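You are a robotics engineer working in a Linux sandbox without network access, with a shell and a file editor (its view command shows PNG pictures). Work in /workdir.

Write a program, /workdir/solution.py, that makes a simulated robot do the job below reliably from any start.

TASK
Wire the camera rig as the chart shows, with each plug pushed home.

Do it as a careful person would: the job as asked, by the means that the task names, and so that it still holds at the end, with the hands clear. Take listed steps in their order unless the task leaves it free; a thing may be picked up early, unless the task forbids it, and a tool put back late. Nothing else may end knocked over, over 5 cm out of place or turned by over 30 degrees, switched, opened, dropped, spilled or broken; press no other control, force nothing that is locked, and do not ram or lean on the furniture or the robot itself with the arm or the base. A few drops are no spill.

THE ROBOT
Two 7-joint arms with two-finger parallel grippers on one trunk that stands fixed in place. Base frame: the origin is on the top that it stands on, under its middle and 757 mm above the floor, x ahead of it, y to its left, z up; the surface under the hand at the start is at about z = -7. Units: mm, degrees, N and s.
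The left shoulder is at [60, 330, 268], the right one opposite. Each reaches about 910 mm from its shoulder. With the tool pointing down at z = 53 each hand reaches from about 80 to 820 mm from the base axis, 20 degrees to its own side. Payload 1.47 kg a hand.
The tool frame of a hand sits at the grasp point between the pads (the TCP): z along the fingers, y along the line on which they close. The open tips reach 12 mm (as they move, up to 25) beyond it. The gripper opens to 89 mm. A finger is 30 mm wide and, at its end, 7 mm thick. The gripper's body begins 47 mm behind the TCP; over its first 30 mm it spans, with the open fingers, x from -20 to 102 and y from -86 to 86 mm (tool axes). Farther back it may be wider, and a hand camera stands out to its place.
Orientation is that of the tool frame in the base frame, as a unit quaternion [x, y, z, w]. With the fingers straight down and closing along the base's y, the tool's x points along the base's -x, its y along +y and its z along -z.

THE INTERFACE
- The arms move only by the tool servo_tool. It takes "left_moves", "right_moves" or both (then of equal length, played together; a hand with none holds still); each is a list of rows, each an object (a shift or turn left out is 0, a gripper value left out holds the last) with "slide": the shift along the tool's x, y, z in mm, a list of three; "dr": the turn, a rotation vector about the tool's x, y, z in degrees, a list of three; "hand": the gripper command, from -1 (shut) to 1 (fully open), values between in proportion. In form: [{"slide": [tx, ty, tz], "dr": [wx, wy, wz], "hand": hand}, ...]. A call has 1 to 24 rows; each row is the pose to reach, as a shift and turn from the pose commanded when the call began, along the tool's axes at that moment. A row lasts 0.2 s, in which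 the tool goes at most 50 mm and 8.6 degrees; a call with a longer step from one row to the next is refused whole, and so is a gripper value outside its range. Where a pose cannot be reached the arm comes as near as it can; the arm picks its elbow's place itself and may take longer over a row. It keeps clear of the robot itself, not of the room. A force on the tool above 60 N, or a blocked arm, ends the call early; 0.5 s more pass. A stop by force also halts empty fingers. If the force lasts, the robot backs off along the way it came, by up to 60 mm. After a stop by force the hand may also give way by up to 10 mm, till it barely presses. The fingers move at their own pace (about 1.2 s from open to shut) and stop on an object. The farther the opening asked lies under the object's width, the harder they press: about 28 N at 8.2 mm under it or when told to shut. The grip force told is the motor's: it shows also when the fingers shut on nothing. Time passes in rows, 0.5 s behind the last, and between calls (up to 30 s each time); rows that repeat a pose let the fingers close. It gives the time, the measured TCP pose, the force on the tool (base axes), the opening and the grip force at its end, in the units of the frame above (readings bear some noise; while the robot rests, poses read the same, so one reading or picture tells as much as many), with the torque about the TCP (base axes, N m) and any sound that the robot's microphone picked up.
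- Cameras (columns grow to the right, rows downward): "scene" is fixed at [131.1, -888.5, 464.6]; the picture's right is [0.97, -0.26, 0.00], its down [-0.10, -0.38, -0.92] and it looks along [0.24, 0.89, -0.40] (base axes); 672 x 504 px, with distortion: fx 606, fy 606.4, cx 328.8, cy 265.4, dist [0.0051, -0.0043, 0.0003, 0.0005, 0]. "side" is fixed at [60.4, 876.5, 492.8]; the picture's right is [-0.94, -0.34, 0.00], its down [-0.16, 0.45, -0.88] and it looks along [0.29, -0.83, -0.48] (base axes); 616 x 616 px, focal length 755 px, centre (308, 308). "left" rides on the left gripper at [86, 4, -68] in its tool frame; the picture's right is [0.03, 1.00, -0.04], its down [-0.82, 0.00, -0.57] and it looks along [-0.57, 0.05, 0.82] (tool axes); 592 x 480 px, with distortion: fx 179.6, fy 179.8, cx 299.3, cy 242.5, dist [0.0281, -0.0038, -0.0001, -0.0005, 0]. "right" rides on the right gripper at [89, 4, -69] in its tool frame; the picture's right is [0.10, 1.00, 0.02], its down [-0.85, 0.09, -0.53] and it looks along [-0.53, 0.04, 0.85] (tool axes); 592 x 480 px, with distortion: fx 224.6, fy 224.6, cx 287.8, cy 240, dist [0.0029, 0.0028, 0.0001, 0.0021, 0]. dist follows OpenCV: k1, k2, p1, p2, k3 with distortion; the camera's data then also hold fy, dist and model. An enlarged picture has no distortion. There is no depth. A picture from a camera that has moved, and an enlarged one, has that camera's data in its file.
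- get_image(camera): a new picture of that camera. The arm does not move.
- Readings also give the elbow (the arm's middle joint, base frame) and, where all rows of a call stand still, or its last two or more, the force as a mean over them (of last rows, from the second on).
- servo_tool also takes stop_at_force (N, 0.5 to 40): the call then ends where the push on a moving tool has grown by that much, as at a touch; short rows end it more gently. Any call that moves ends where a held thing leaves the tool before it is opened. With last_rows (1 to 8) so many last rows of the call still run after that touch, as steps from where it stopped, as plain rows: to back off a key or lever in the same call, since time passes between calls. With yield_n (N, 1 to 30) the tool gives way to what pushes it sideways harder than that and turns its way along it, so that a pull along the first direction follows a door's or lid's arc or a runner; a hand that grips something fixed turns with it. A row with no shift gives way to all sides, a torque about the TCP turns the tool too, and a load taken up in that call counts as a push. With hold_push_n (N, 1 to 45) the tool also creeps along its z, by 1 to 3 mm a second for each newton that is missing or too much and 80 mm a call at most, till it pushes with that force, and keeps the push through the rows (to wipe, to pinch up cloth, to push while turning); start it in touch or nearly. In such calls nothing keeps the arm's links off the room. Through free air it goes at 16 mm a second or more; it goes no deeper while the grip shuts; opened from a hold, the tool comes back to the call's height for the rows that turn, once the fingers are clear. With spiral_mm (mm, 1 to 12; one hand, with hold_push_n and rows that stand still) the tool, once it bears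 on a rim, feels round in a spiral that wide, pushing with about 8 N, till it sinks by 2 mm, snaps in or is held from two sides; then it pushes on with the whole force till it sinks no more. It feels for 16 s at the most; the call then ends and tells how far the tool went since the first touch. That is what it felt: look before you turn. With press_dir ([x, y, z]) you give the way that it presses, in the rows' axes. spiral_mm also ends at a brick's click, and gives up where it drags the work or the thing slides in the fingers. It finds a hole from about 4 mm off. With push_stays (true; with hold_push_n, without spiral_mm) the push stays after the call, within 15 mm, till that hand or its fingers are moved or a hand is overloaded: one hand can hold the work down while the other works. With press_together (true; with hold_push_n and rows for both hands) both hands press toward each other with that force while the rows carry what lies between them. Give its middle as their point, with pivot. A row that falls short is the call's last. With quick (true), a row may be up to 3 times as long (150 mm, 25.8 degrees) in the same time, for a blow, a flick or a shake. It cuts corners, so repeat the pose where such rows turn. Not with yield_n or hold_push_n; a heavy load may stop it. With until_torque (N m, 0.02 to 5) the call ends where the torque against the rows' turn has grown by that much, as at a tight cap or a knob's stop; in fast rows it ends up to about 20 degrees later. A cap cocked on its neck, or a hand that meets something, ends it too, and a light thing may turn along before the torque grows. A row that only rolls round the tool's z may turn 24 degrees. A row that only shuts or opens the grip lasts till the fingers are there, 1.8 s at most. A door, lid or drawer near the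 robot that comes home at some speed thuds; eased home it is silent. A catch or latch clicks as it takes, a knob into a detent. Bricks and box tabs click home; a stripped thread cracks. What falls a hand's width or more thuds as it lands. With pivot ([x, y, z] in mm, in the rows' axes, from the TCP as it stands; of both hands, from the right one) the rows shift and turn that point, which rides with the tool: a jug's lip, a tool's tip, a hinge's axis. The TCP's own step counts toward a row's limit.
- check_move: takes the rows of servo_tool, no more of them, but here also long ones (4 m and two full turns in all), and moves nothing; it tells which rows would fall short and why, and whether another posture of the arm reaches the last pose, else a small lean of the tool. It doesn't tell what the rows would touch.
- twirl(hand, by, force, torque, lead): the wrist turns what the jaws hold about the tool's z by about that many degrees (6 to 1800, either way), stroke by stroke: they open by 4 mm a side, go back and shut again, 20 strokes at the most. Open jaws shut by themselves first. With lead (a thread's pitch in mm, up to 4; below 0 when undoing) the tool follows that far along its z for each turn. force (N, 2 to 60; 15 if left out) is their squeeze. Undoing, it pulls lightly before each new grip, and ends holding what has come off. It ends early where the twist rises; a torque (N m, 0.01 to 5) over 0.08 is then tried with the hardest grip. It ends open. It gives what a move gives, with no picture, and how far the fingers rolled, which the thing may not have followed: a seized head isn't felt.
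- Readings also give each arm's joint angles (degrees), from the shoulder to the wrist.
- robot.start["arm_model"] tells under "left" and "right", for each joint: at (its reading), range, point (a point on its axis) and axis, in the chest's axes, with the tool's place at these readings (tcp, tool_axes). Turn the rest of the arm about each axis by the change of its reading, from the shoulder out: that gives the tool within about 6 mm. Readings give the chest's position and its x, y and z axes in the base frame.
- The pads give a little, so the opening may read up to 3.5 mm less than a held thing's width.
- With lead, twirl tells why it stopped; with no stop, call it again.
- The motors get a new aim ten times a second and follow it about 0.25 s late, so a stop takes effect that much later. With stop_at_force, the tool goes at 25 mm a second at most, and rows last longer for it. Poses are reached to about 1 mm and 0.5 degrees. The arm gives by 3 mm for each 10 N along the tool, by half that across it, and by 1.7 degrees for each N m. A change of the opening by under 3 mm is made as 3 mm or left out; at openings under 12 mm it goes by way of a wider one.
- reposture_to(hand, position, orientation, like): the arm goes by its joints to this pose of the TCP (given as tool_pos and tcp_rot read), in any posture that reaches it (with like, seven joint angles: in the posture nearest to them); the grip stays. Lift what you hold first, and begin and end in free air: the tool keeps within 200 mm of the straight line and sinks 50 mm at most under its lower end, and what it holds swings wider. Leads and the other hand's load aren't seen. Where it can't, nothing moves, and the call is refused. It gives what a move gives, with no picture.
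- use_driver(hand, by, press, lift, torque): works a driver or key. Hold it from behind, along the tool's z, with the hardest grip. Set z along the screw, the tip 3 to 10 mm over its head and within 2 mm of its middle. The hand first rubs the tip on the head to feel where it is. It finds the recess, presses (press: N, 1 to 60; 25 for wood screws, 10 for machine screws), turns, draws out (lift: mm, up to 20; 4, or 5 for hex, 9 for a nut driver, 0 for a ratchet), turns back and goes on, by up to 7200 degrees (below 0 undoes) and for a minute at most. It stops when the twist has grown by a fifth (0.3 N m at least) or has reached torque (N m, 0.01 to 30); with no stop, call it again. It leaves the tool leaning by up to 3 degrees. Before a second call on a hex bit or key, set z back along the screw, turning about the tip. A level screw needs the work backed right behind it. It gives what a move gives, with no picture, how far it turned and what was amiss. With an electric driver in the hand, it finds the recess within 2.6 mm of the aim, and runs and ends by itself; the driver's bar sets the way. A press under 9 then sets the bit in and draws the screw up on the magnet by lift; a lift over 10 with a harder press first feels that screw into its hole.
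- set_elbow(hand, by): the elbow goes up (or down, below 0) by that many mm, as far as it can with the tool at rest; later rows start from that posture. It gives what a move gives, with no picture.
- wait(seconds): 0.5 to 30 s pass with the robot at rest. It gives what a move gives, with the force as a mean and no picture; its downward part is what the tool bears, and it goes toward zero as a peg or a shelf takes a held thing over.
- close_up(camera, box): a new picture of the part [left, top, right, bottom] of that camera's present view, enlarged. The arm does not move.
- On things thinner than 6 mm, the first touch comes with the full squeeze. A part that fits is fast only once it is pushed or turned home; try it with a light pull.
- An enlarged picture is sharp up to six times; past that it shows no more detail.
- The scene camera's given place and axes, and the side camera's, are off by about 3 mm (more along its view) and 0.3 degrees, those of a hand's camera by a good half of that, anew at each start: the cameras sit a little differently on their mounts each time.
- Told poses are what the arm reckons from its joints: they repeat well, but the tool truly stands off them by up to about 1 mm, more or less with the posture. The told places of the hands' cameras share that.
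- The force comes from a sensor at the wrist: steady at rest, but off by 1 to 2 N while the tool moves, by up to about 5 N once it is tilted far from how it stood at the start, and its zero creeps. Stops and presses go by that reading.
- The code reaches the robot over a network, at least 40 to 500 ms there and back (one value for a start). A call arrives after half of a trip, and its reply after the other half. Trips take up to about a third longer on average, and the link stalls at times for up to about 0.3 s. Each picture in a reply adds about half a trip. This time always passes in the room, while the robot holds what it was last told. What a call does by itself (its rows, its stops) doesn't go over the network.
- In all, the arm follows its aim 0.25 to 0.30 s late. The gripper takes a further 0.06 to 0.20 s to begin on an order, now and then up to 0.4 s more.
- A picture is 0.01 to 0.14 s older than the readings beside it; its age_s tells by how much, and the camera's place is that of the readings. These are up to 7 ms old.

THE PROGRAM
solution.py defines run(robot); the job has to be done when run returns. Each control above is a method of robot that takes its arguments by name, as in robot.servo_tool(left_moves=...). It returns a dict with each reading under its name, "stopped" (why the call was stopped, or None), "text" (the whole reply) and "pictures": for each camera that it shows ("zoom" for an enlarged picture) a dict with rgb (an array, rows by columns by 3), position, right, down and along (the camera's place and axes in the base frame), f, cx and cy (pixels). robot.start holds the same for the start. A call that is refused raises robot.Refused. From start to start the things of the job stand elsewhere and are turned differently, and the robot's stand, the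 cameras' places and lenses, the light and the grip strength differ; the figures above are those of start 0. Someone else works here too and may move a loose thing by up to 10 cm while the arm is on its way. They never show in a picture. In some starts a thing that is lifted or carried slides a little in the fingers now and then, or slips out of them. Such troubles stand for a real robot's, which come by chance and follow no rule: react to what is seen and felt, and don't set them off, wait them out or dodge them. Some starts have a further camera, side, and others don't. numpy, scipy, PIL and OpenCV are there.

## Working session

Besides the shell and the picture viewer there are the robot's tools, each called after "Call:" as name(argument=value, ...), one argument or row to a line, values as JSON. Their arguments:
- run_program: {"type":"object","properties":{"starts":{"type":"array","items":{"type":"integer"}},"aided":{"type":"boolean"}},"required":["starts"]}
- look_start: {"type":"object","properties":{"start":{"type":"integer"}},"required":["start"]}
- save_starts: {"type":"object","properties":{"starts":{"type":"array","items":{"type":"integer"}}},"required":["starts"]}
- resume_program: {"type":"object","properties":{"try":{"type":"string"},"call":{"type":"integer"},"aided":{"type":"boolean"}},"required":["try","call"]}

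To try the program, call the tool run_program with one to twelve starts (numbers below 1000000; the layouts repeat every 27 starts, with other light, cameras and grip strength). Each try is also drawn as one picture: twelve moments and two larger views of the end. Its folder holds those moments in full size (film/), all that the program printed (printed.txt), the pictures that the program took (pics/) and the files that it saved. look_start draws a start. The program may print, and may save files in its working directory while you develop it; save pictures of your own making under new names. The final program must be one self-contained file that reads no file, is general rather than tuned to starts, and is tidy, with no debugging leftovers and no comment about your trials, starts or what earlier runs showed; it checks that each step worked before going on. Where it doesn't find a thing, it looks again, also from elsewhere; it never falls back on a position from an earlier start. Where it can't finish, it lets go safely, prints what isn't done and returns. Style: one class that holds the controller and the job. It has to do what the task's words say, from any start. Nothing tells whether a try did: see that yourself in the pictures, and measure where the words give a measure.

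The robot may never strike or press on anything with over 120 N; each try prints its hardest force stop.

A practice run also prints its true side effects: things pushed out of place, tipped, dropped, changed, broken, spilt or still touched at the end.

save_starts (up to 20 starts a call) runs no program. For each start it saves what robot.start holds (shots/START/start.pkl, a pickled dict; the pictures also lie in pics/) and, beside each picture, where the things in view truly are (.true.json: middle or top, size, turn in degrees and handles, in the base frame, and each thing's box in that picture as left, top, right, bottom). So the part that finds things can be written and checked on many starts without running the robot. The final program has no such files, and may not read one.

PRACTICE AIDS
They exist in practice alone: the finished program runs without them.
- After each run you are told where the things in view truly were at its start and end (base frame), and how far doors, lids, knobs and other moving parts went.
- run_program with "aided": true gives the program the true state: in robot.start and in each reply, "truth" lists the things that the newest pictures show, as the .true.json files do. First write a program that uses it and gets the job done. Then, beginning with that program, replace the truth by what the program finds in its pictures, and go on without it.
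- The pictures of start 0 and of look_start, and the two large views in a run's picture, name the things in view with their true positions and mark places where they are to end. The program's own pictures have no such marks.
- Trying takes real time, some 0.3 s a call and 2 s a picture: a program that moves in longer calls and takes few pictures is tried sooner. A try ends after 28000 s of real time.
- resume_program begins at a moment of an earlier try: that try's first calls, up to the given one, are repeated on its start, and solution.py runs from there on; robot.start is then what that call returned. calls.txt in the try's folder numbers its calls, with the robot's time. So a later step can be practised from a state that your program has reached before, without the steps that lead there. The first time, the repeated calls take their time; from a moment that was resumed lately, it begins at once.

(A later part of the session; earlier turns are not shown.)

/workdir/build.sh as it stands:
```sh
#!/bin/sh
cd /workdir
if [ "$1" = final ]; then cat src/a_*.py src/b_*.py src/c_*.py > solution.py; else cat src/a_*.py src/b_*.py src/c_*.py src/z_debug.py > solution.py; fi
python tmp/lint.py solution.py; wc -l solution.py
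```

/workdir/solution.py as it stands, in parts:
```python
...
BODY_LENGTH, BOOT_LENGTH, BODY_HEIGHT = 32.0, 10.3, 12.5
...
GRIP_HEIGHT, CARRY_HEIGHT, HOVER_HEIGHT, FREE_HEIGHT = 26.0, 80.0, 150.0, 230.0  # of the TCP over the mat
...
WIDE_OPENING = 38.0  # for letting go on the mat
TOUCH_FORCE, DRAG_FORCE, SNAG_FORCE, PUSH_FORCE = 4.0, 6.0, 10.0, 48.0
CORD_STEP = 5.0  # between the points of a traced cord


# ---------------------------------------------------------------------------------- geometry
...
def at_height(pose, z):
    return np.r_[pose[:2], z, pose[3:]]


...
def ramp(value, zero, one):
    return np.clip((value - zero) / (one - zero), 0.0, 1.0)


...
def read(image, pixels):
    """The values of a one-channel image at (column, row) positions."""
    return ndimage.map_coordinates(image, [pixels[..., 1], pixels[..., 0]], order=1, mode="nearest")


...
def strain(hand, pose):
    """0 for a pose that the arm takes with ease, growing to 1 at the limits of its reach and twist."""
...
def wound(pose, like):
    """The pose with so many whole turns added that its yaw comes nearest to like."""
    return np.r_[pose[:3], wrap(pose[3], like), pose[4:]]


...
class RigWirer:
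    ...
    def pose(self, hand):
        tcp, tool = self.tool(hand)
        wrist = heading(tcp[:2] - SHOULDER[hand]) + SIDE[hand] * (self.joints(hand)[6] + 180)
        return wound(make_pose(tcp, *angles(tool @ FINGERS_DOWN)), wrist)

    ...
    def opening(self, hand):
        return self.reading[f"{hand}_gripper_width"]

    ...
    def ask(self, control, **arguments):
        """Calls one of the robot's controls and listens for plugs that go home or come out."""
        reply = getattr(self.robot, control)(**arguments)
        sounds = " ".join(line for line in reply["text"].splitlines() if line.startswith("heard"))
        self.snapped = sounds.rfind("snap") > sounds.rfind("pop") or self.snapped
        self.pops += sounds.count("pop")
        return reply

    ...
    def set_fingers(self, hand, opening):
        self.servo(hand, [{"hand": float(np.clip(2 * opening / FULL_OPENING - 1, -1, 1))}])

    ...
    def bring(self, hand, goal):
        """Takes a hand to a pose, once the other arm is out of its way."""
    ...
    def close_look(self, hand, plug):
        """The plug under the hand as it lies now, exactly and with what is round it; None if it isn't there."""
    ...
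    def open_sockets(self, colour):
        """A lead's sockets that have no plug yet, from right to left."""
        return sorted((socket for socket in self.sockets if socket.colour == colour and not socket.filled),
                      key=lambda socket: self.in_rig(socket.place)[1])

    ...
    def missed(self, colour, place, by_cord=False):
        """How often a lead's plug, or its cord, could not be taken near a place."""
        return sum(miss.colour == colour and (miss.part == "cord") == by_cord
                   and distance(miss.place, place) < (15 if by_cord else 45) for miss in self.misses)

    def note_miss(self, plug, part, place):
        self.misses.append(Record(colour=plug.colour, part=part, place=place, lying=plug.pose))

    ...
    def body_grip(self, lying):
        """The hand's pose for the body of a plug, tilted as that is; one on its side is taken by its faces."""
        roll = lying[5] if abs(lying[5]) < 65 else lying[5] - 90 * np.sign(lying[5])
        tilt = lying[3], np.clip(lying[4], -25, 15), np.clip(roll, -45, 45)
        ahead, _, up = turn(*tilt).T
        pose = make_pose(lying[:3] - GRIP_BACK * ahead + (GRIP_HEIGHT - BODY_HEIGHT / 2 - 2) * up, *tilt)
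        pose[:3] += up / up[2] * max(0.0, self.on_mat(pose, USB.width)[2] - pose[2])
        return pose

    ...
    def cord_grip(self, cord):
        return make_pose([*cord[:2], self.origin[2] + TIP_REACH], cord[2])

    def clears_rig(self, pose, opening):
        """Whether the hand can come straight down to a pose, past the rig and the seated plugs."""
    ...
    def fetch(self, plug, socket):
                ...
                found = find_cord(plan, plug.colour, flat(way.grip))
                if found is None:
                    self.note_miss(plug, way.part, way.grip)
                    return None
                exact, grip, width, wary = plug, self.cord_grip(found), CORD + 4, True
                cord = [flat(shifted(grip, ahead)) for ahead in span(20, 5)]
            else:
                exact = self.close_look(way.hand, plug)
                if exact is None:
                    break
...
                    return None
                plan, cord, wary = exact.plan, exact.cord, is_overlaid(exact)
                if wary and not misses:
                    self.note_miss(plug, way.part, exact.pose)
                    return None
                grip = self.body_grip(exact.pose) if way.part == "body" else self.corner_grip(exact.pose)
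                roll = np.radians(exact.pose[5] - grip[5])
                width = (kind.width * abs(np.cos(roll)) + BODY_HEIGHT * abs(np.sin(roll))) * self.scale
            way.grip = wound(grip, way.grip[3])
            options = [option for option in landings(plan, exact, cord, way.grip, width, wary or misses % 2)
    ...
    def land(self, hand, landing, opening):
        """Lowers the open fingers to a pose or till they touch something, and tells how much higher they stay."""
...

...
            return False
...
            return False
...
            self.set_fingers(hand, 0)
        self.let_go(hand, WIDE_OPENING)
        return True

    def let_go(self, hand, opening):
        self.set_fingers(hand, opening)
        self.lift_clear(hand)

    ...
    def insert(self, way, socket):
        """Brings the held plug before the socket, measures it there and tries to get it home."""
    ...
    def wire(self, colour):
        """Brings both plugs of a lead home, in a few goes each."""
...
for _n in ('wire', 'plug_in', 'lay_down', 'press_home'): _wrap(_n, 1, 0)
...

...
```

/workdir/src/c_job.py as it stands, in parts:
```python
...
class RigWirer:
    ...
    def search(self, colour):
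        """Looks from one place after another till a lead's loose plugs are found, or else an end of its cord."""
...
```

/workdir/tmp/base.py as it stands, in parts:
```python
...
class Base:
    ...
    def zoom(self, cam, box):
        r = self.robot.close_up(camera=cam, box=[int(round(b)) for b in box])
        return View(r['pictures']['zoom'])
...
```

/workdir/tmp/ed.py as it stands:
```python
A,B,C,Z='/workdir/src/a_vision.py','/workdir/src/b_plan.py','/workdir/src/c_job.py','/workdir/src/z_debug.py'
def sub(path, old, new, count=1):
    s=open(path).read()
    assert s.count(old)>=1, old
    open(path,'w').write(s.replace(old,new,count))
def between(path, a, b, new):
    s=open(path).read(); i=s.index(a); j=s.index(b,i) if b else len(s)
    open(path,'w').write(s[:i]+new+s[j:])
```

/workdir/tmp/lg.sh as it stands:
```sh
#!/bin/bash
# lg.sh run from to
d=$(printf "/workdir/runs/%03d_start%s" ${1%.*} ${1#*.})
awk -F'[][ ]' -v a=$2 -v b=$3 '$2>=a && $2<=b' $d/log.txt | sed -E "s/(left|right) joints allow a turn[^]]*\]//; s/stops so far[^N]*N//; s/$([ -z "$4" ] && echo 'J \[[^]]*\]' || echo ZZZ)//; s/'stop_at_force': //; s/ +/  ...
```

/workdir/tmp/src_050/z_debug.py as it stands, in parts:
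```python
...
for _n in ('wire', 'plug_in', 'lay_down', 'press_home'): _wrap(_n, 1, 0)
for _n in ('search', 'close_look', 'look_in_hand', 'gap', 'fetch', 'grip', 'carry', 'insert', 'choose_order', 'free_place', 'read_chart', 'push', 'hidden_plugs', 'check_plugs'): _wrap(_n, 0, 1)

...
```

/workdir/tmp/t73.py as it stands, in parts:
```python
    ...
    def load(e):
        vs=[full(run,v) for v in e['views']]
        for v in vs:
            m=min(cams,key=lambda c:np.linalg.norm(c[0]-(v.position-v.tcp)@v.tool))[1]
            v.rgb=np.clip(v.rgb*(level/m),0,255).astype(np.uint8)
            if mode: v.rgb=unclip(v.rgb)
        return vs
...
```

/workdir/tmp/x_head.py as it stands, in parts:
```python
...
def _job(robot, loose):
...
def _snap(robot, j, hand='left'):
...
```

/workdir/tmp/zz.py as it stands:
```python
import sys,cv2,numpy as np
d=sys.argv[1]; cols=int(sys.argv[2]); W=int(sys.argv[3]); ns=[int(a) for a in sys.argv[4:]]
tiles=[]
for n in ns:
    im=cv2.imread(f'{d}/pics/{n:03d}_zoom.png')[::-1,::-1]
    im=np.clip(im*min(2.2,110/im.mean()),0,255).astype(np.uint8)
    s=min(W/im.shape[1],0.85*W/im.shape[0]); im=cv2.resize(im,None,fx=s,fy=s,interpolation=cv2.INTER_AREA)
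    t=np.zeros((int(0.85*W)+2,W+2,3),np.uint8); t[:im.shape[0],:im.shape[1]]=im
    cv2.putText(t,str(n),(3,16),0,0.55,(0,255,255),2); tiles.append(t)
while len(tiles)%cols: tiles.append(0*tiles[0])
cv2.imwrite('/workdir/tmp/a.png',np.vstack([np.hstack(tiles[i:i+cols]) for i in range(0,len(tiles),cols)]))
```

Call:
resume_program(
  try="052_start828980",
  call=393,
)

```text
start 828980: the program ran to its end; ended at 840 s after 26 calls; force stops 0; side effects: none; picture: runs/057_start828980/film.png
truly, at the start (base frame, mm): red lead middle [250.0, 195.0, -6.0]; red plug middle [383.0, 239.0, -2.0], turned -90.0 degrees; red plug middle [382.0, 150.0, -2.0], turned -90.0 degrees; blue lead middle [185.0, 432.0, -6.0]; blue plug middle [269.0, 418.0, -2.0], turned -160.0 degrees; blue plug middle [259.0, 287.0, -2.0], turned -151.0 degrees; black lead middle [222.0, 155.0, -5.0]; black plug middle [340.0, 180.0, -2.0], turned -113.0 degrees; black plug middle [344.0, 111.0, -2.0], turned -78.0 degrees; green lead middle [271.0, -128.0, -6.0]; green plug middle [368.0, -147.0, -2.0], turned -63.0 degrees; green plug middle [410.0, -65.0, -2.0], turned -77.0 degrees; white lead middle [293.0, 44.0, -6.0]; white plug middle [391.0, -29.0, -2.0], turned -101.0 degrees; white plug middle [435.0, 90.0, -2.0], turned -82.0 degrees; yellow lead middle [243.0, -281.0, -6.0]
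truly, at the end (base frame, mm): red lead middle [362.0, 343.0, 5.0]; red plug middle [460.0, 486.0, 25.0], turned -86.0 degrees; red plug middle [479.0, 207.0, 25.0], turned -87.0 degrees; blue lead middle [330.0, 291.0, 1.0]; blue plug middle [456.0, 390.0, 25.0], turned -86.0 degrees; blue plug middle [415.0, 153.0, 2.0], turned -110.0 degrees; black lead middle [354.0, 202.0, 6.0]; black plug middle [463.0, 296.0, 25.0], turned -86.0 degrees; black plug middle [474.0, 118.0, 25.0], turned -86.0 degrees; green lead middle [368.0, -23.0, 6.0]; green plug middle [491.0, -103.0, 25.0], turned -86.0 degrees; green plug middle [479.0, 74.0, 25.0], turned -86.0 degrees; white lead middle [379.0, -89.0, 7.0]; white plug middle [496.0, -198.0, 25.0], turned -87.0 degrees; white plug middle [480.0, 30.0, 25.0], turned -86.0 degrees; yellow lead middle [243.0, -281.0, -6.0]
[409.8 160.8  -0.6  13.8   0.    0. ] 1.2748499102722572  [[384.0, 155.0, 14.0], [379.0, 154.0, 8.0], [374.0, 153.0, 5.0], [370.0, 155.0, -16.0], [366.0, 158.0, -40.0], [364.0, 163.0, -64.0], [363.0, 167.0, -82.0], [362.0, 172.0, -79.0], [361.0, 177.0, -76.0]]
[409.2 160.8  -0.6  14.9   0.   68.2] [[384.0, 154.0, 15.0], [379.0, 154.0, 6.0], [374.0, 154.0, -0.0], [369.0, 155.0, -21.0], [366.0, 159.0, -45.0], [364.0, 164.0, -69.0], [363.0, 169.0, -84.0], [362.0, 173.0, -78.0], [361.0, 178.0, -75.0]]
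raised 0.29103761817351526
3.2
```

```bash
cd /workdir && cp tmp/final_050.py solution.py; cp runs/057*/probe.png tmp/a.png
```

```text
(no output)
```

View /workdir/tmp/a.png

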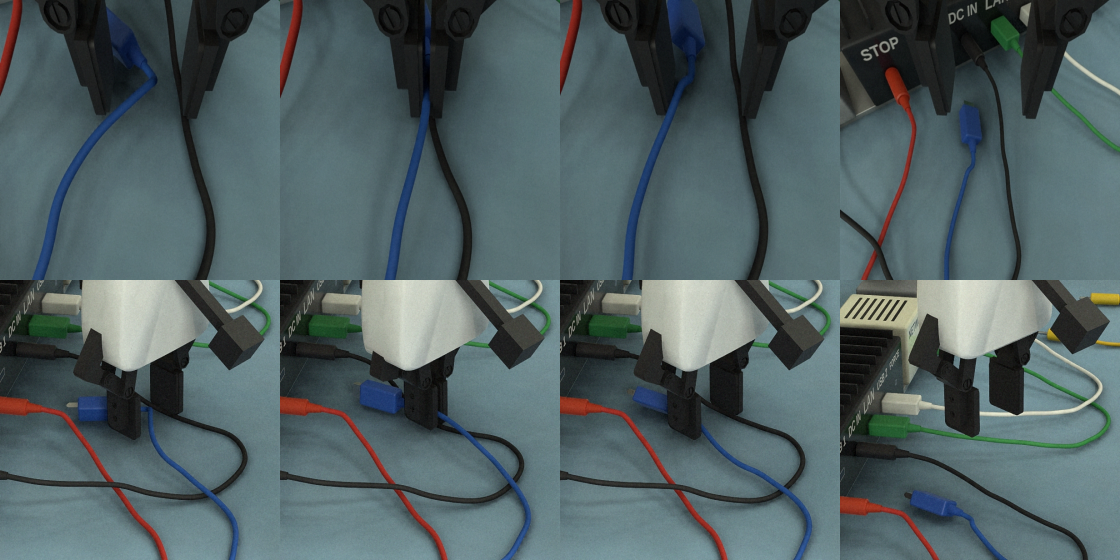

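```bash
cd /workdir && diff -rq src tmp/src_050; python - <<'E'
import sys; sys.path.insert(0,'tmp')
from ed import *
if 'def unkink' not in open(C).read():
    sub(C,'''                if exact is None:
                    break
                plan, cord, wary''','''                if exact is None:
                    break
                if self.unkink(way.hand, exact):
                    return None
                plan, cord, wary''')
    sub(C,'''    def let_go(self, hand, opening):
''','''    def unkink(self, hand, plug):
        """Pinches a kink in the cord flat that holds a plug on its side; False if there is none to get at."""
        bend = plug.cord[:8]
        grip = wound(self.cord_grip(bend.mean(0)), self.pose(hand)[3])
        if abs(plug.pose[5]) < 45 or np.ptp(bend[:, 2]) < 55 or self.missed(plug.colour, grip, by_cord=True):
            return False
        if strain(hand, grip) > 1 or not self.clears_rig(grip, WIDE_OPENING):
            return False
        self.note_miss(plug, "cord", grip)
        if self.land(hand, grip, WIDE_OPENING) < 5:
            self.set_fingers(hand, 0)
        self.let_go(hand, WIDE_OPENING)
        return True

    def let_go(self, hand, opening):
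''')
    sub(Z,"'hidden_plugs', 'check_plugs')","'hidden_plugs', 'check_plugs', 'unkink')")
E
cat > tmp/x_k2.py <<'E'
def run(robot):
    j = _job(robot, ('USB 1', 'LOAD CELL', 'FORCE') if robot.start['time'] < 1000 else ('USB 1',))
    j.wire('blue')
    if j.open_sockets('blue'): j.wire('blue')
    print('open:', [s.name for s in j.open_sockets('blue')])
E
./build.sh >/dev/null && cat tmp/x_head.py tmp/x_k2.py >> solution.py; python - <<'E'
import glob
d='runs/052_start828980'
L=[l.split() for l in open(d+'/calls.txt')]
cu=[int(l[0]) for l in L if l[3]=='close_up']
ps=sorted(int(f.split('/')[-1].split('_')[0]) for f in glob.glob(d+'/pics/*zoom.json'))
m=dict(zip(ps,cu)); print([(p,m[p]) for p in (817,919,1094,1361,1384)])
E
```

```text
[(817, 758), (919, 858), (1094, 1029), (1361, 1292), (1384, 1314)]
```

Call:
resume_program(
  try="052_start828980",
  call=369,
)

```text
start 828980: the program ran to its end; ended at 1388 s after 293 calls; force stops 0; side effects: none; picture: runs/058_start828980/film.png
truly, at the start (base frame, mm): red lead middle [250.0, 195.0, -6.0]; red plug middle [383.0, 239.0, -2.0], turned -90.0 degrees; red plug middle [382.0, 150.0, -2.0], turned -90.0 degrees; blue lead middle [185.0, 432.0, -6.0]; blue plug middle [269.0, 418.0, -2.0], turned -160.0 degrees; blue plug middle [259.0, 287.0, -2.0], turned -151.0 degrees; black lead middle [222.0, 155.0, -5.0]; black plug middle [340.0, 180.0, -2.0], turned -113.0 degrees; black plug middle [344.0, 111.0, -2.0], turned -78.0 degrees; green lead middle [271.0, -128.0, -6.0]; green plug middle [368.0, -147.0, -2.0], turned -63.0 degrees; green plug middle [410.0, -65.0, -2.0], turned -77.0 degrees; white lead middle [293.0, 44.0, -6.0]; white plug middle [391.0, -29.0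, -2.0], turned -101.0 degrees; white plug middle [435.0, 90.0, -2.0], turned -82.0 degrees; yellow lead middle [243.0, -281.0, -6.0]
truly, at the end (base frame, mm): red lead middle [362.0, 343.0, 5.0]; red plug middle [460.0, 486.0, 25.0], turned -86.0 degrees; red plug middle [479.0, 207.0, 25.0], turned -86.0 degrees; blue lead middle [294.0, 359.0, 1.0]; blue plug middle [456.0, 390.0, 25.0], turned -86.0 degrees; blue plug middle [334.0, 242.0, 2.0], turned -94.0 degrees; black lead middle [355.0, 203.0, 3.0]; black plug middle [463.0, 296.0, 25.0], turned -86.0 degrees; black plug middle [474.0, 119.0, 24.0], turned -87.0 degrees; green lead middle [368.0, -23.0, 6.0]; green plug middle [491.0, -103.0, 25.0], turned -86.0 degrees; green plug middle [479.0, 74.0, 25.0], turned -86.0 degrees; white lead middle [379.0, -89.0, 7.0]; white plug middle [496.0, -198.0, 25.0], turned -87.0 degrees; white plug middle [480.0, 30.0, 25.0], turned -86.0 degrees; yellow lead middle [243.0, -281.0, -6.0]
open: ['USB 1']
```

```bash
cd /workdir && cp solution.py tmp/exp.py; cp tmp/final_050.py solution.py; tmp/lg.sh 58.828980 0 400 | grep -v '^\[[0-9 ]*\] \. ' | cut -c1-190 | head -70
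```

```text
[0 0] > wire [blue]
[5 781] < search [{colour=blue pose=[387.7 240.5 -0.6 55.5 0. 0. ] score=1.21}]
[5 781] > plug_in [{colour=blue pose=[387.7 240.5 -0.6 55.5 0. 0. ] score=1.21} {name=USB 1 colour=blue place=[490.9 164.5 23.5] filled=False}]
[9 785] fit close_look [-3.5 -0.4 5.4 0. 11. 68.9] 0.82 true None
[9 785] < close_look {colour=blue pose=[386.3 239.3 4.8 56.8 11. 68.9]}
[9 785] < unkink False
[9 785] landing 6 [0. 0. 0.] 9.0
[15 795] < grip True
[15 795] < fetch {hand=left grip=[371.6 233.1 25.6 56.8 11. -21.1] part=body direct=False roll=-50.00 back_out=27.00 behind=0 drag=False cost=0.40 slide=0.00 middle=[ 8.6 0. -24.8]}
[16 797] < free_place {cost=43.60 pose=[398.4 180. 30.1 5.2 0. -50. ]}
[16 797] > lay_down [left [398.4 180. 30.1 5.2 0. -50. ] [356. 211.3 29.5 56.6 11.2 -21.1]]
[17 803] < carry True
[29 829] < search [{colour=blue pose=[411.1 162.6 -0.6 14. 0. 0. ] score=1.27}]
[29 829] > plug_in [{colour=blue pose=[411.1 162.6 -0.6 14. 0. 0. ] score=1.27} {name=USB 1 colour=blue place=[490.9 164.5 23.5] filled=False}]
[33 833] fit close_look [-4.1 -0.3 1.6 0.5 -0.4 67.7] 0.88 true None
[33 833] < close_look {colour=blue pose=[410.5 162.3 -0.6 14.9 0. 67.7]}
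[39 852] < unkink True
[39 852] < fetch None
[47 865] < search [{colour=blue pose=[418.4 155.9 -0.6 -12. 0. 0. ] score=1.15}]
[47 865] > plug_in [{colour=blue pose=[418.4 155.9 -0.6 -12. 0. 0. ] score=1.15} {name=USB 1 colour=blue place=[490.9 164.5 23.5] filled=False}]
[51 869] fit close_look [-1.6 -0.1 0.2 0.4 -0.5 50.3] 0.83 true None
[51 869] < close_look {colour=blue pose=[418. 154.7 -0.6 -13. 0. 50.3]}
[51 869] < unkink False
[51 869] landing 134 [0. 0. 0.] 9.0
[58 889] < grip False
[58 889] < fetch None
[66 901] < search [{colour=blue pose=[417. 155.2 -0.6 -19. 0. 0. ] score=1.17}]
[74 912] < hidden_plugs [{colour=blue pose=[433.5 163.9 -0.6 96. 0. 0. ] score=0.00}]
[74 912] > plug_in [{colour=blue pose=[433.5 163.9 -0.6 96. 0. 0. ] score=0.00} {name=USB 1 colour=blue place=[490.9 164.5 23.5] filled=False}]
[74 912] < free_place {cost=57.52 pose=[277.7 102.8 19.1 -20. 0. 0. ]}
[74 912] < free_place {cost=114.13 pose=[208.7 197.8 22.9 310. -20. 0. ]}
[74 912] < free_place {cost=57.52 pose=[277.7 102.8 19.1 -20. 0. 0. ]}
[74 912] < free_place {cost=99.79 pose=[200.4 196.7 22.9 -40. -20. 0. ]}
[74 912] < free_place {cost=99.79 pose=[200.4 196.7 22.9 320. -20. 0. ]}
[74 912] < free_place {cost=96.18 pose=[200.4 196.7 19.1 -40. 0. 0. ]}
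[74 912] < free_place {cost=89.18 pose=[197.2 224.9 22.9 -46. -20. 0. ]}
[74 912] < free_place {cost=89.18 pose=[197.2 224.9 22.9 314. -20. 0. ]}
[74 912] < free_place {cost=106.10 pose=[293.3 227.7 19.1 -56. 0. 0. ]}
[74 912] < free_place {cost=252.25 pose=[288.5 190.3 19.1 -48. 0. 0. ]}
[74 912] < free_place {cost=117.99 pose=[267.1 225.5 19.1 302. 0. 0. ]}
[74 912] < free_place {cost=117.99 pose=[267.1 225.5 19.1 -58. 0. 0. ]}
[74 912] < free_place {cost=190.36 pose=[269.2 210. 19.1 -45. 0. 0. ]}
[74 912] < free_place {cost=121.21 pose=[279.7 237.8 19.1 305. 0. 0. ]}
[74 912] < free_place {cost=121.21 pose=[279.7 237.8 19.1 -55. 0. 0. ]}
[74 912] < free_place {cost=135.77 pose=[264.3 223.7 19.1 -45. 0. 0. ]}
[74 912] < free_place {cost=90.14 pose=[277.2 252.1 19.1 305. 0. 0. ]}
[74 912] < free_place {cost=90.14 pose=[277.2 252.1 19.1 -55. 0. 0. ]}
[74 912] < free_place {cost=88.52 pose=[244.9 241. 19.1 -42. 0. 0. ]}
[74 912] < free_place {cost=88.52 pose=[244.9 241. 19.1 318. 0. 0. ]}
[74 912] < free_place {cost=93.28 pose=[244.9 241. 19.1 -42. 0. 0. ]}
[74 912] < free_place {cost=104.66 pose=[252.9 245.5 19.1 -42. 0. 0. ]}
[74 912] < free_place {cost=104.66 pose=[252.9 245.5 19.1 318. 0. 0. ]}
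[74 912] < free_place {cost=101.56 pose=[239.2 251.7 19.1 -42. 0. 0. ]}
[74 912] < free_place {cost=122.71 pose=[246.8 255. 22.9 -42. -20. 0. ]}
[74 912] < free_place {cost=122.71 pose=[246.8 255. 22.9 318. -20. 0. ]}
[74 912] < free_place {cost=111.44 pose=[246.8 255. 19.1 -42. 0. 0. ]}
[74 912] < free_place {cost=120.10 pose=[253. 255.9 19.1 -36. 0. 0. ]}
[74 912] < free_place {cost=120.10 pose=[253. 255.9 19.1 324. 0. 0. ]}
[74 912] < free_place {cost=123.34 pose=[253. 255.9 19.1 -36. 0. 0. ]}
[74 912] < free_place {cost=302.58 pose=[264.1 292.3 19.1 -37. 0. 0. ]}
[74 912] < free_place {cost=244.02 pose=[366.2 458.9 19.1 283. 0. 0. ]}
[74 912] < free_place {cost=305.06 pose=[264.1 292.3 19.1 -37. 0. 0. ]}
[74 912] < free_place {cost=318.97 pose=[268. 289.2 19.1 -37. 0. 0. ]}
[74 912] < free_place {cost=291.37 pose=[363.9 468.7 19.1 283. 0. 0. ]}
[74 912] < free_place {cost=318.97 pose=[268. 289.2 19.1 -37. 0. 0. ]}
[74 912] < free_place {cost=536.16 pose=[272.5 286.8 19.1 -40. 0. 0. ]}
[74 912] < free_place {cost=171.19 pose=[309.2 461.6 19.1 290. 0. 0. ]}
[74 912] < free_place {cost=496.39 pose=[286.1 323.9 22.9 -50. -20. 0. ]}
[74 912] < free_place {cost=735.23 pose=[289.1 275.5 19.1 -43. 0. 0. ]}
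[74 912] < free_place {cost=144.58 pose=[307.3 471.6 19.1 287. 0. 0. ]}
```

```bash
cd /workdir && tmp/lg.sh 58.828980 51 58 | grep '^\[[0-9 ]*\] \. '; tmp/lg.sh 58.828980 75 400 | grep -E 'close_look \{|unkink|< grip|< fetch|look_in_hand|insert' | cut -c1-150; python - <<'E'
import glob,json
d='runs/058_start828980'
fs=sorted(glob.glob(d+'/pics/*zoom.json'),key=lambda f:int(f.split('/')[-1].split('_')[0]))
print([int(f.split('/')[-1].split('_')[0]) for f in fs if json.load(open(f))['position'][2]<300])
E
```

```text
[53 870] . l 1 [392.2 81.2 144.6] F [0.3 0.6 0.0] w 28.7 0.1 
[54 873] . l 11 [399.7 111.8 44.9] F [1.1 1.1 -1.0] w 28.7 0.1 
[55 877] . l 13 {4.0} [403.8 133.2 22.9] F [0.2 1.1 1.2] w 28.7 0.1 
[56 879] . l 1 [403.5 133.4 21.7] F [-0.5 1.1 -1.7] w 2.3 28.1 
[57 880] . l 1 [404.0 133.7 22.6] F [0.9 2.1 0.2] w 28.4 0.1 
[58 889] . l 18 {np.float64(6.0)} [400.7 120.1 222.8] F [0.4 1.3 -1.2] w 28.4 0.0 
[99 958] < grip True
[99 958] < fetch {hand=right grip=[363.6 189.1 18.1 -45. 0. 0. ] part=cord direct=False roll=0.00 back_out=0 behind=96.30 drag=True cost=12.01 slide=0
[119 1004] < close_look {colour=blue pose=[324.6 209.3 -0.6 -29. 0. 41.9]}
[119 1004] < unkink False
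[130 1016] < grip False
[130 1016] < fetch None
[139 1030] < close_look {colour=blue pose=[324.5 209.6 -0.6 -28.7 0. 40.7]}
[139 1030] < unkink False
[146 1049] < grip False
[146 1049] < fetch None
[157 1069] < grip True
[157 1069] < fetch {hand=left grip=[280.9 260.2 18.1 295.5 0. 0. ] part=cord direct=False roll=0.00 back_out=0 behind=66.30 drag=False cost=13.47 slid
[171 1106] < close_look {colour=blue pose=[412.3 162.4 2. -4.8 -0.5 58.4]}
[171 1106] < unkink False
[178 1125] < grip False
[178 1125] < fetch None
[193 1149] < grip True
[193 1149] < fetch {hand=left grip=[367.8 185.6 18.1 309. 0. 0. ] part=cord direct=False roll=0.00 back_out=41.00 behind=76.30 drag=True cost=7.68 sli
[211 1197] < grip True
[211 1197] < fetch {hand=left grip=[273.2 256.5 18.1 294.5 0. 0. ] part=cord direct=False roll=0.00 back_out=0 behind=66.30 drag=False cost=10.26 slid
[234 1252] < grip True
[234 1252] < fetch {hand=left grip=[351.5 191.4 18.1 315. 0. 0. ] part=cord direct=False roll=0.00 back_out=45.00 behind=96.30 drag=True cost=9.43 sli
[252 1302] < grip True
[252 1302] < fetch {hand=left grip=[269.4 254.7 18.1 293.4 0. 0. ] part=cord direct=False roll=0.00 back_out=0 behind=66.30 drag=False cost=11.97 slid
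[273 1347] < grip True
[273 1347] < fetch {hand=left grip=[366.7 192.7 18.1 -36. 0. 0. ] part=cord direct=False roll=0.00 back_out=39.00 behind=76.30 drag=True cost=10.23 sl
[283 1368] < close_look {colour=blue pose=[336. 240.2 -0.6 -2.9 0. 58.6]}
[283 1368] < unkink False
[290 1388] < grip False
[290 1388] < fetch None
[429, 431, 454, 456, 473, 475, 520, 544, 546, 564, 566, 580, 598, 600, 616, 636, 659, 679, 699, 714, 716]
```

```bash
cd /workdir && python tmp/zz.py runs/058_start828980 4 370 473 475 544 546 598 600 714 716; tmp/lg.sh 58.828980 120 146 | grep '^\[[0-9 ]*\] \. ' | cut -c1-120; grep -h -B0 -E 'close_look \{|< grip |< fetch' runs/0[2-5]*/log.txt | python -c "
import sys,re
last=None
for l in sys.stdin:
    if 'close_look' in l:
        last=(l.split('colour=')[1].split()[0],[float(x) for x in re.search(r'pose=\[([^\]]*)\]',l).group(1).split()]); g=None
    elif '< grip' in l: g=l.split()[-1]
    elif last:
        if abs(last[1][5])>20: print(last[0],last[1][2:],g,re.findall(r'part=\w+|direct=\w+|roll=\S+',l))
        last=None
"
```

```text
[121 1005] . l 1 [271.5 147.6 143.1] F [-0.1 1.1 0.1] w 28.4 0.1 
[122 1008] . l 11 [296.6 178.4 45.0] F [-0.3 1.1 -1.0] w 28.4 0.1 
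[123 1010] . l 22 {4.0} [298.5 181.0 42.1] F [-0.9 0.3 -1.7] w 28.4 0.1 left hand out of reach approached as far as the 
[124 1011] . l 22 [298.7 180.4 41.7] F [-0.8 0.1 -1.4] w 28.4 0.1 left hand out of reach approached as far as the arm ca
[125 1012] . l 1 [298.7 180.4 41.7] F [-1.1 -0.2 -1.3] w 28.4 0.1 
[126 1013] . l 22 [298.7 180.4 41.7] F [-0.9 0.2 -1.4] w 28.4 0.1 left hand out of reach approached as far as the arm ca
[127 1014] . l 22 {4.0} [298.7 180.4 41.7] F [-0.9 0.1 -1.6] w 28.4 0.1 left hand out of reach approached as far as the 
[128 1014] . l 22 [298.7 180.4 41.7] F [-1.1 0.1 -1.7] w 28.4 0.0 left hand out of reach approached as far as the arm ca
[129 1016] . l 1 [298.7 180.4 41.7] F [-1.2 -0.1 -1.4] w 34.5 0.0 
[130 1016] . l 16 {np.float64(6.0)} [298.7 180.4 41.7] F [-1.0 -0.1 -1.6] w 34.5 0.0 left hand out of reach approached a
[131 1017] . l 22 [298.7 180.4 41.7] F [-0.9 0.0 -1.4] w 34.5 0.1 left hand out of reach approached as far as the arm ca
[132 1021] . l 7 {6.0} [334.2 109.3 41.5] F [-1.1 0.5 -1.7] w 34.5 0.2 
[133 1026] . l 18 [370.7 150.5 373.8] F [0.3 1.2 0.8] w 34.5 0.1 
[136 1029] . l 7 [315.0 214.3 142.5] F [-0.1 0.7 0.3] w 34.5 0.1 
[138 1030] . l 3 [273.2 146.0 142.6] F [0.3 1.3 0.2] w 34.5 0.0 
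[141 1032] . l 1 [273.2 146.1 142.6] F [0.1 0.7 0.5] w 27.5 0.0 
[142 1035] . l 10 [298.1 179.0 44.7] F [-0.7 1.1 -1.5] w 27.5 0.1 
[143 1038] . l 12 {4.0} [306.5 196.2 24.0] F [0.0 0.7 -1.2] w 27.5 0.1 
[144 1039] . l 1 [306.4 196.2 23.9] F [0.0 0.7 -1.1] w 0.0 23.0 
[145 1041] . l 1 [306.4 195.9 24.1] F [0.4 0.8 -1.3] w 28.1 0.0 
[146 1049] . l 18 {np.float64(6.0)} [300.5 184.6 223.1] F [-0.2 1.1 -1.8] w 28.1 0.1 
white [2.4, -43.4, -5.9, 50.3] None []
white [0.1, 15.2, 1.0, 43.0] None []
white [-0.4, -34.1, -0.1, 44.3] None []
white [0.3, 71.3, 1.4, 37.4] None []
white [3.9, 57.4, 0.0, -90.0] None []
white [3.7, 33.9, -2.2, 91.2] None []
white [5.6, 22.9, -4.5, 68.9] None []
white [5.4, 5.4, -1.1, 58.8] None []
white [5.8, 14.0, -2.8, 62.2] None []
white [4.8, 1.2, 0.6, 58.4] None []
white [7.3, 12.3, -3.0, 63.1] None []
white [5.8, 4.4, -1.4, 62.3] None []
white [6.3, 17.2, -2.4, 59.9] None []
white [5.0, 2.4, -1.1, 62.8] None []
white [5.0, 12.3, -2.0, 59.9] None []
white [5.9, -0.2, -1.9, 65.4] None []
white [6.4, 30.5, 0.5, 52.3] None []
white [5.5, 11.8, -4.6, -25.2] None []
white [6.8, 42.1, -0.2, 40.8] None []
white [4.5, 39.4, -1.3, 72.5] None []
white [8.5, 33.5, -23.9, 88.3] None []
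white [9.0, 20.5, -23.3, 91.7] None []
white [9.2, 48.2, -22.6, -77.7] None []
white [10.1, 41.1, -22.1, -71.2] None []
white [9.2, 43.6, -24.9, -27.8] None []
white [4.5, -25.9, 1.2, 72.8] None []
white [0.2, 52.9, 0.0, -79.5] None []
white [7.9, 32.1, -8.3, 39.4] None []
white [4.8, 11.0, -6.1, 24.3] None []
white [4.7, -31.7, 1.1, 38.4] None []
white [3.4, -24.1, 1.4, 33.1] None []
white [10.9, 65.7, -5.9, -29.1] None []
blue [-0.6, 14.9, 0.0, 68.2] None []
blue [4.8, 56.8, 11.0, 68.9] None []
blue [-0.6, 14.9, 0.0, 67.7] None []
blue [-0.6, -13.0, 0.0, 50.3] None []
blue [-0.6, -29.0, 0.0, 41.9] None []
blue [-0.6, -28.7, 0.0, 40.7] None []
blue [2.0, -4.8, -0.5, 58.4] None []
blue [-0.6, -2.9, 0.0, 58.6] None []
```

View /workdir/tmp/a.png

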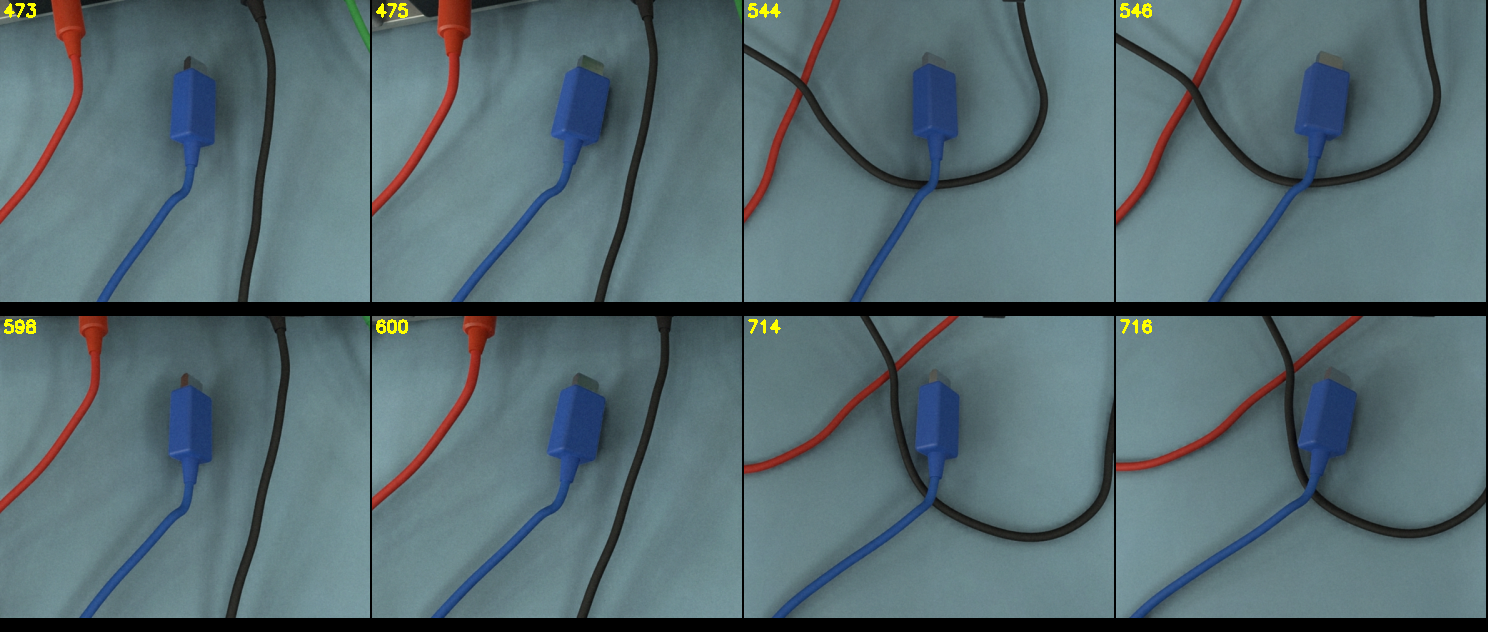

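```bash
cd /workdir && cat > tmp/x_k3.py <<'E'
def run(robot):
    j = _job(robot, ('USB 1', 'LOAD CELL', 'FORCE')); h = 'left'
    def look():
        plug = j.search('blue')[0]
        j.bring(h, at_height(j.body_grip(plug.pose), j.origin[2] + HOVER_HEIGHT))
        e = j.close_look(h, plug)
        print('look', e.pose, 'bend', e.cord[:9, 2].round(0))
        return e
    def pinch(e, seconds):
        grip = j.cord_grip(e.cord[:8].mean(0))
        j.land(h, grip, 38); j.set_fingers(h, 0); print('pinch', j.opening(h))
        if seconds: j.reading = robot.wait(seconds=seconds)
        j.let_go(h, 38)
    pinch(look(), 0)
    for roll in (32, 24, 15):
        e = look()
        lying = e.pose.copy(); lying[5] = roll; lying[2] += 3
        grip = j.body_grip(lying)
        print('raised', j.land(h, grip, 28))
        j.set_fingers(h, 0); print('roll', roll, 'opening', j.opening(h)); _snap(robot, j)
        j.let_go(h, 30)
    pinch(look(), 25)
    look(); _snap(robot, j)
E
./build.sh >/dev/null && cat tmp/x_head.py tmp/x_k3.py >> solution.py
```

```text
(no output)
```

Call:
resume_program(
  try="052_start828980",
  call=393,
)

```text
start 828980: the program ran to its end; ended at 1026 s after 110 calls; force stops 0; side effects: none; picture: runs/059_start828980/film.png
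truly, at the start (base frame, mm): red lead middle [250.0, 195.0, -6.0]; red plug middle [383.0, 239.0, -2.0], turned -90.0 degrees; red plug middle [382.0, 150.0, -2.0], turned -90.0 degrees; blue lead middle [185.0, 432.0, -6.0]; blue plug middle [269.0, 418.0, -2.0], turned -160.0 degrees; blue plug middle [259.0, 287.0, -2.0], turned -151.0 degrees; black lead middle [222.0, 155.0, -5.0]; black plug middle [340.0, 180.0, -2.0], turned -113.0 degrees; black plug middle [344.0, 111.0, -2.0], turned -78.0 degrees; green lead middle [271.0, -128.0, -6.0]; green plug middle [368.0, -147.0, -2.0], turned -63.0 degrees; green plug middle [410.0, -65.0, -2.0], turned -77.0 degrees; white lead middle [293.0, 44.0, -6.0]; white plug middle [391.0, -29.0, -2.0], turned -101.0 degrees; white plug middle [435.0, 90.0, -2.0], turned -82.0 degrees; yellow lead middle [243.0, -281.0, -6.0]
truly, at the end (base frame, mm): red lead middle [362.0, 343.0, 5.0]; red plug middle [460.0, 486.0, 25.0], turned -86.0 degrees; red plug middle [479.0, 207.0, 25.0], turned -87.0 degrees; blue lead middle [331.0, 295.0, 1.0]; blue plug middle [456.0, 390.0, 25.0], turned -86.0 degrees; blue plug middle [420.0, 158.0, -2.0], turned -125.0 degrees; black lead middle [354.0, 202.0, 4.0]; black plug middle [463.0, 296.0, 25.0], turned -86.0 degrees; black plug middle [474.0, 118.0, 24.0], turned -87.0 degrees; green lead middle [368.0, -23.0, 6.0]; green plug middle [491.0, -103.0, 25.0], turned -86.0 degrees; green plug middle [479.0, 74.0, 25.0], turned -86.0 degrees; white lead middle [379.0, -89.0, 7.0]; white plug middle [496.0, -198.0, 25.0], turned -87.0 degrees; white plug middle [480.0, 30.0, 25.0], turned -86.0 degrees; yellow lead middle [243.0, -281.0, -6.0]
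look [409.7 160.7  -0.6  14.8   0.   67.1] bend [ 15.   6.  -0. -24. -48. -72. -81. -78. -75.]
pinch 2.9
look [417.2 153.6  -0.6 -15.6   0.   42.4] bend [-16. -25. -34. -46. -46. -46. -46. -46. -46.]
raised 0.8111269865315869
roll 32 opening 19.1
look [417.7 154.8  -0.6 -16.2   0.   39.6] bend [-16. -22. -31. -46. -46. -46. -46. -46. -46.]
raised 0.0
roll 24 opening 20.3
look [417.2 155.2  -0.6 -16.6   0.   38.9] bend [-17. -23. -35. -44. -47. -47. -47. -47. -47.]
raised 0.5017872393064735
roll 15 opening 22.0
look [417.8 155.5  -0.6 -16.8   0.   37. ] bend [-17. -26. -35. -47. -47. -47. -47. -44. -44.]
pinch 2.9
look [420.3 157.8  -0.6 -35.3   0.    0. ] bend [-35. -38. -41. -41. -41. -38. -38. -35. -35.]
```

```bash
cd /workdir && cp tmp/final_050.py solution.py; cp runs/059*/probe.png tmp/a.png
```

```text
(no output)
```

View /workdir/tmp/a.png

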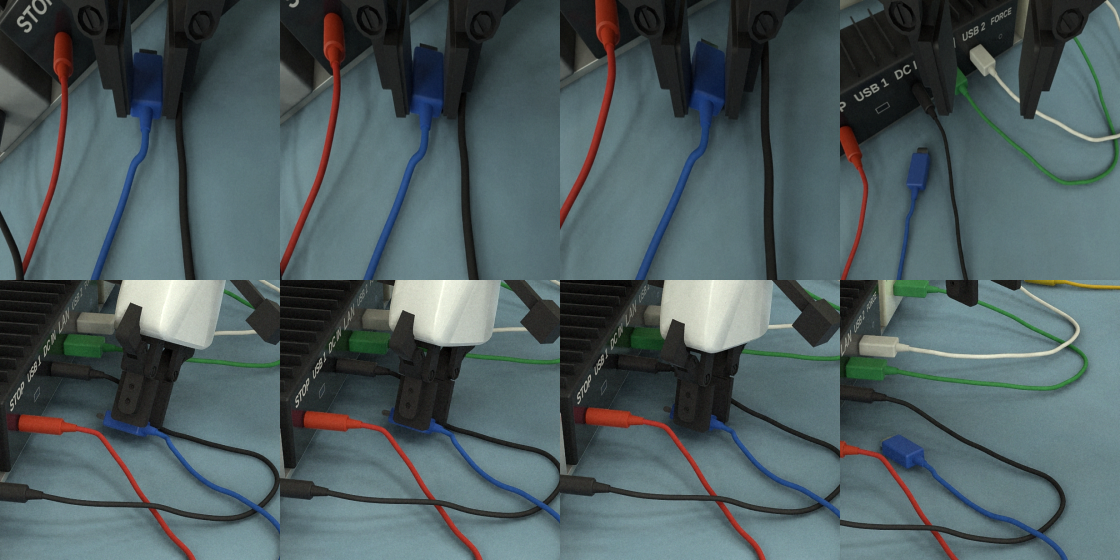

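```bash
cd /workdir && python - <<'E'
s=open('tmp/x_k3.py').read()
s=s[:s.index('    pinch(look(), 0)')]+'''    pinch(look(), 20)
    pinch(look(), 0)
    pinch(look(), 0)
    look()
'''
open('tmp/x_k4.py','w').write(s)
E
./build.sh >/dev/null && cat tmp/x_head.py tmp/x_k4.py >> solution.py
```

```text
(no output)
```

Call:
resume_program(
  try="052_start828980",
  call=393,
)

```text
start 828980: the program ran to its end; ended at 952 s after 65 calls; force stops 0; side effects: none; picture: runs/060_start828980/film.png
truly, at the start (base frame, mm): red lead middle [250.0, 195.0, -6.0]; red plug middle [383.0, 239.0, -2.0], turned -90.0 degrees; red plug middle [382.0, 150.0, -2.0], turned -90.0 degrees; blue lead middle [185.0, 432.0, -6.0]; blue plug middle [269.0, 418.0, -2.0], turned -160.0 degrees; blue plug middle [259.0, 287.0, -2.0], turned -151.0 degrees; black lead middle [222.0, 155.0, -5.0]; black plug middle [340.0, 180.0, -2.0], turned -113.0 degrees; black plug middle [344.0, 111.0, -2.0], turned -78.0 degrees; green lead middle [271.0, -128.0, -6.0]; green plug middle [368.0, -147.0, -2.0], turned -63.0 degrees; green plug middle [410.0, -65.0, -2.0], turned -77.0 degrees; white lead middle [293.0, 44.0, -6.0]; white plug middle [391.0, -29.0, -2.0], turned -101.0 degrees; white plug middle [435.0, 90.0, -2.0], turned -82.0 degrees; yellow lead middle [243.0, -281.0, -6.0]
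truly, at the end (base frame, mm): red lead middle [362.0, 343.0, 5.0]; red plug middle [460.0, 486.0, 25.0], turned -86.0 degrees; red plug middle [479.0, 207.0, 25.0], turned -87.0 degrees; blue lead middle [331.0, 293.0, 1.0]; blue plug middle [456.0, 390.0, 25.0], turned -86.0 degrees; blue plug middle [415.0, 148.0, -1.0], turned -127.0 degrees; black lead middle [354.0, 201.0, 5.0]; black plug middle [463.0, 296.0, 25.0], turned -86.0 degrees; black plug middle [475.0, 118.0, 24.0], turned -86.0 degrees; green lead middle [368.0, -23.0, 6.0]; green plug middle [491.0, -103.0, 25.0], turned -86.0 degrees; green plug middle [479.0, 74.0, 25.0], turned -86.0 degrees; white lead middle [379.0, -89.0, 7.0]; white plug middle [496.0, -198.0, 25.0], turned -87.0 degrees; white plug middle [480.0, 30.0, 25.0], turned -86.0 degrees; yellow lead middle [243.0, -281.0, -6.0]
look [409.5 160.9  -0.6  14.8   0.   68.1] bend [ 15.   6.   3. -21. -45. -69. -84. -78. -75.]
pinch 2.9
look [415.4 148.8  -0.6 -28.8   0.   16.1] bend [-29. -35. -44. -50. -50. -47. -44. -44. -44.]
pinch 3.5
look [415.8 148.5  -0.6 -33.2   0.    9.5] bend [-33. -36. -42. -45. -45. -45. -45. -42. -45.]
pinch 3.5
look [415.5 148.   -0.6 -36.5   0.    0. ] bend [-36. -39. -42. -42. -45. -42. -42. -42. -42.]
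```

```bash
cd /workdir && cp tmp/final_050.py solution.py; grep -l -E 'close_look \{.* -?[3-9][0-9]\.[0-9]? ?\]\}' runs/0[2-5]*/log.txt
```

```text
runs/024_start68/log.txt
runs/027_start113/log.txt
runs/028_start167/log.txt
runs/028_start221/log.txt
runs/029_start248/log.txt
runs/029_start329/log.txt
runs/057_start828980/log.txt
runs/058_start828980/log.txt
runs/059_start828980/log.txt
```

```bash
cd /workdir && python - <<'E'
import sys; sys.path.insert(0,'tmp')
from ed import *
between(C,'    def unkink(','    def let_go(','''    def unkink(self, hand, plug):
        """Presses a kink in the cord flat that holds a plug on its side; False if there is none to get at."""
        bend = plug.cord[:8]
        grip = wound(self.cord_grip(bend.mean(0)), self.pose(hand)[3])
        if abs(plug.pose[5]) < 35 or np.ptp(bend[:, 2]) < 25 or self.missed(plug.colour, grip, by_cord=True):
            return False
        if strain(hand, grip) > 1 or not self.clears_rig(grip, WIDE_OPENING):
            return False
        self.note_miss(plug, "cord", grip)
        if self.land(hand, grip, WIDE_OPENING) < 5:
            self.set_fingers(hand, 0)
            self.reading = self.ask("wait", seconds=PRESS_TIME)
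        self.let_go(hand, WIDE_OPENING)
        return True

''')
if 'PRESS_TIME' not in open(A).read():
    sub(A,'CORD_STEP = 5.0  # between the points of a traced cord\n','CORD_STEP = 5.0  # between the points of a traced cord\nPRESS_TIME = 30.0  # seconds, in which a kink gives way between the fingers\n')
    sub(C,'''        tilt = lying[3], np.clip(lying[4], -25, 15), np.clip(roll, -45, 45)
''','''        steepest = 33 + 12 * ramp(lying[2] - self.origin[2] - BODY_HEIGHT / 2, 2, 5)
        tilt = lying[3], np.clip(lying[4], -25, 15), np.clip(roll, -steepest, steepest)
''')
E
diff -r tmp/src_050 src; ./build.sh >/dev/null && cat tmp/x_head.py tmp/x_k2.py >> solution.py
```

```text
diff -r tmp/src_050/a_vision.py src/a_vision.py
66a67
> PRESS_TIME = 30.0  # seconds, in which a kink gives way between the fingers
diff -r tmp/src_050/c_job.py src/c_job.py
412c412,413
<         tilt = lying[3], np.clip(lying[4], -25, 15), np.clip(roll, -45, 45)
---
>         steepest = 33 + 12 * ramp(lying[2] - self.origin[2] - BODY_HEIGHT / 2, 2, 5)
>         tilt = lying[3], np.clip(lying[4], -25, 15), np.clip(roll, -steepest, steepest)
528a530,531
>                 if self.unkink(way.hand, exact):
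>                     return None
586a590,604
> 
>     def unkink(self, hand, plug):
>         """Presses a kink in the cord flat that holds a plug on its side; False if there is none to get at."""
>         bend = plug.cord[:8]
>         grip = wound(self.cord_grip(bend.mean(0)), self.pose(hand)[3])
>         if abs(plug.pose[5]) < 35 or np.ptp(bend[:, 2]) < 25 or self.missed(plug.colour, grip, by_cord=True):
>             return False
>         if strain(hand, grip) > 1 or not self.clears_rig(grip, WIDE_OPENING):
>             return False
>         self.note_miss(plug, "cord", grip)
>         if self.land(hand, grip, WIDE_OPENING) < 5:
>             self.set_fingers(hand, 0)
>             self.reading = self.ask("wait", seconds=PRESS_TIME)
>         self.let_go(hand, WIDE_OPENING)
>         return True
diff -r tmp/src_050/z_debug.py src/z_debug.py
83c83
< for _n in ('search', 'close_look', 'look_in_hand', 'gap', 'fetch', 'grip', 'carry', 'insert', 'choose_order', 'free_place', 'read_chart', 'push', 'hidden_plugs', 'check_plugs'): _wrap(_n, 0, 1)
---
> for _n in ('search', 'close_look', 'look_in_hand', 'gap', 'fetch', 'grip', 'carry', 'insert', 'choose_order', 'free_place', 'read_chart', 'push', 'hidden_plugs', 'check_plugs', 'unkink'): _wrap(_n, 0, 1)
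```

Call:
resume_program(
  try="052_start828980",
  call=369,
)

```text
start 828980: the program ran to its end; ended at 1510 s after 261 calls; force stops 0; side effects: none; picture: runs/061_start828980/film.png
truly, at the start (base frame, mm): red lead middle [250.0, 195.0, -6.0]; red plug middle [383.0, 239.0, -2.0], turned -90.0 degrees; red plug middle [382.0, 150.0, -2.0], turned -90.0 degrees; blue lead middle [185.0, 432.0, -6.0]; blue plug middle [269.0, 418.0, -2.0], turned -160.0 degrees; blue plug middle [259.0, 287.0, -2.0], turned -151.0 degrees; black lead middle [222.0, 155.0, -5.0]; black plug middle [340.0, 180.0, -2.0], turned -113.0 degrees; black plug middle [344.0, 111.0, -2.0], turned -78.0 degrees; green lead middle [271.0, -128.0, -6.0]; green plug middle [368.0, -147.0, -2.0], turned -63.0 degrees; green plug middle [410.0, -65.0, -2.0], turned -77.0 degrees; white lead middle [293.0, 44.0, -6.0]; white plug middle [391.0, -29.0, -2.0], turned -101.0 degrees; white plug middle [435.0, 90.0, -2.0], turned -82.0 degrees; yellow lead middle [243.0, -281.0, -6.0]
truly, at the end (base frame, mm): red lead middle [362.0, 343.0, 5.0]; red plug middle [460.0, 486.0, 25.0], turned -86.0 degrees; red plug middle [479.0, 207.0, 25.0], turned -86.0 degrees; blue lead middle [307.0, 451.0, 4.0]; blue plug middle [456.0, 391.0, 25.0], turned -87.0 degrees; blue plug middle [269.0, 345.0, 1.0], turned -176.0 degrees; black lead middle [354.0, 201.0, 3.0]; black plug middle [462.0, 296.0, 25.0], turned -86.0 degrees; black plug middle [474.0, 118.0, 24.0], turned -86.0 degrees; green lead middle [368.0, -23.0, 6.0]; green plug middle [491.0, -103.0, 25.0], turned -86.0 degrees; green plug middle [479.0, 74.0, 25.0], turned -86.0 degrees; white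 lead middle [379.0, -89.0, 7.0]; white plug middle [496.0, -198.0, 25.0], turned -87.0 degrees; white plug middle [480.0, 30.0, 25.0], turned -86.0 degrees; yellow lead middle [243.0, -281.0, -6.0]
open: ['USB 1']
```

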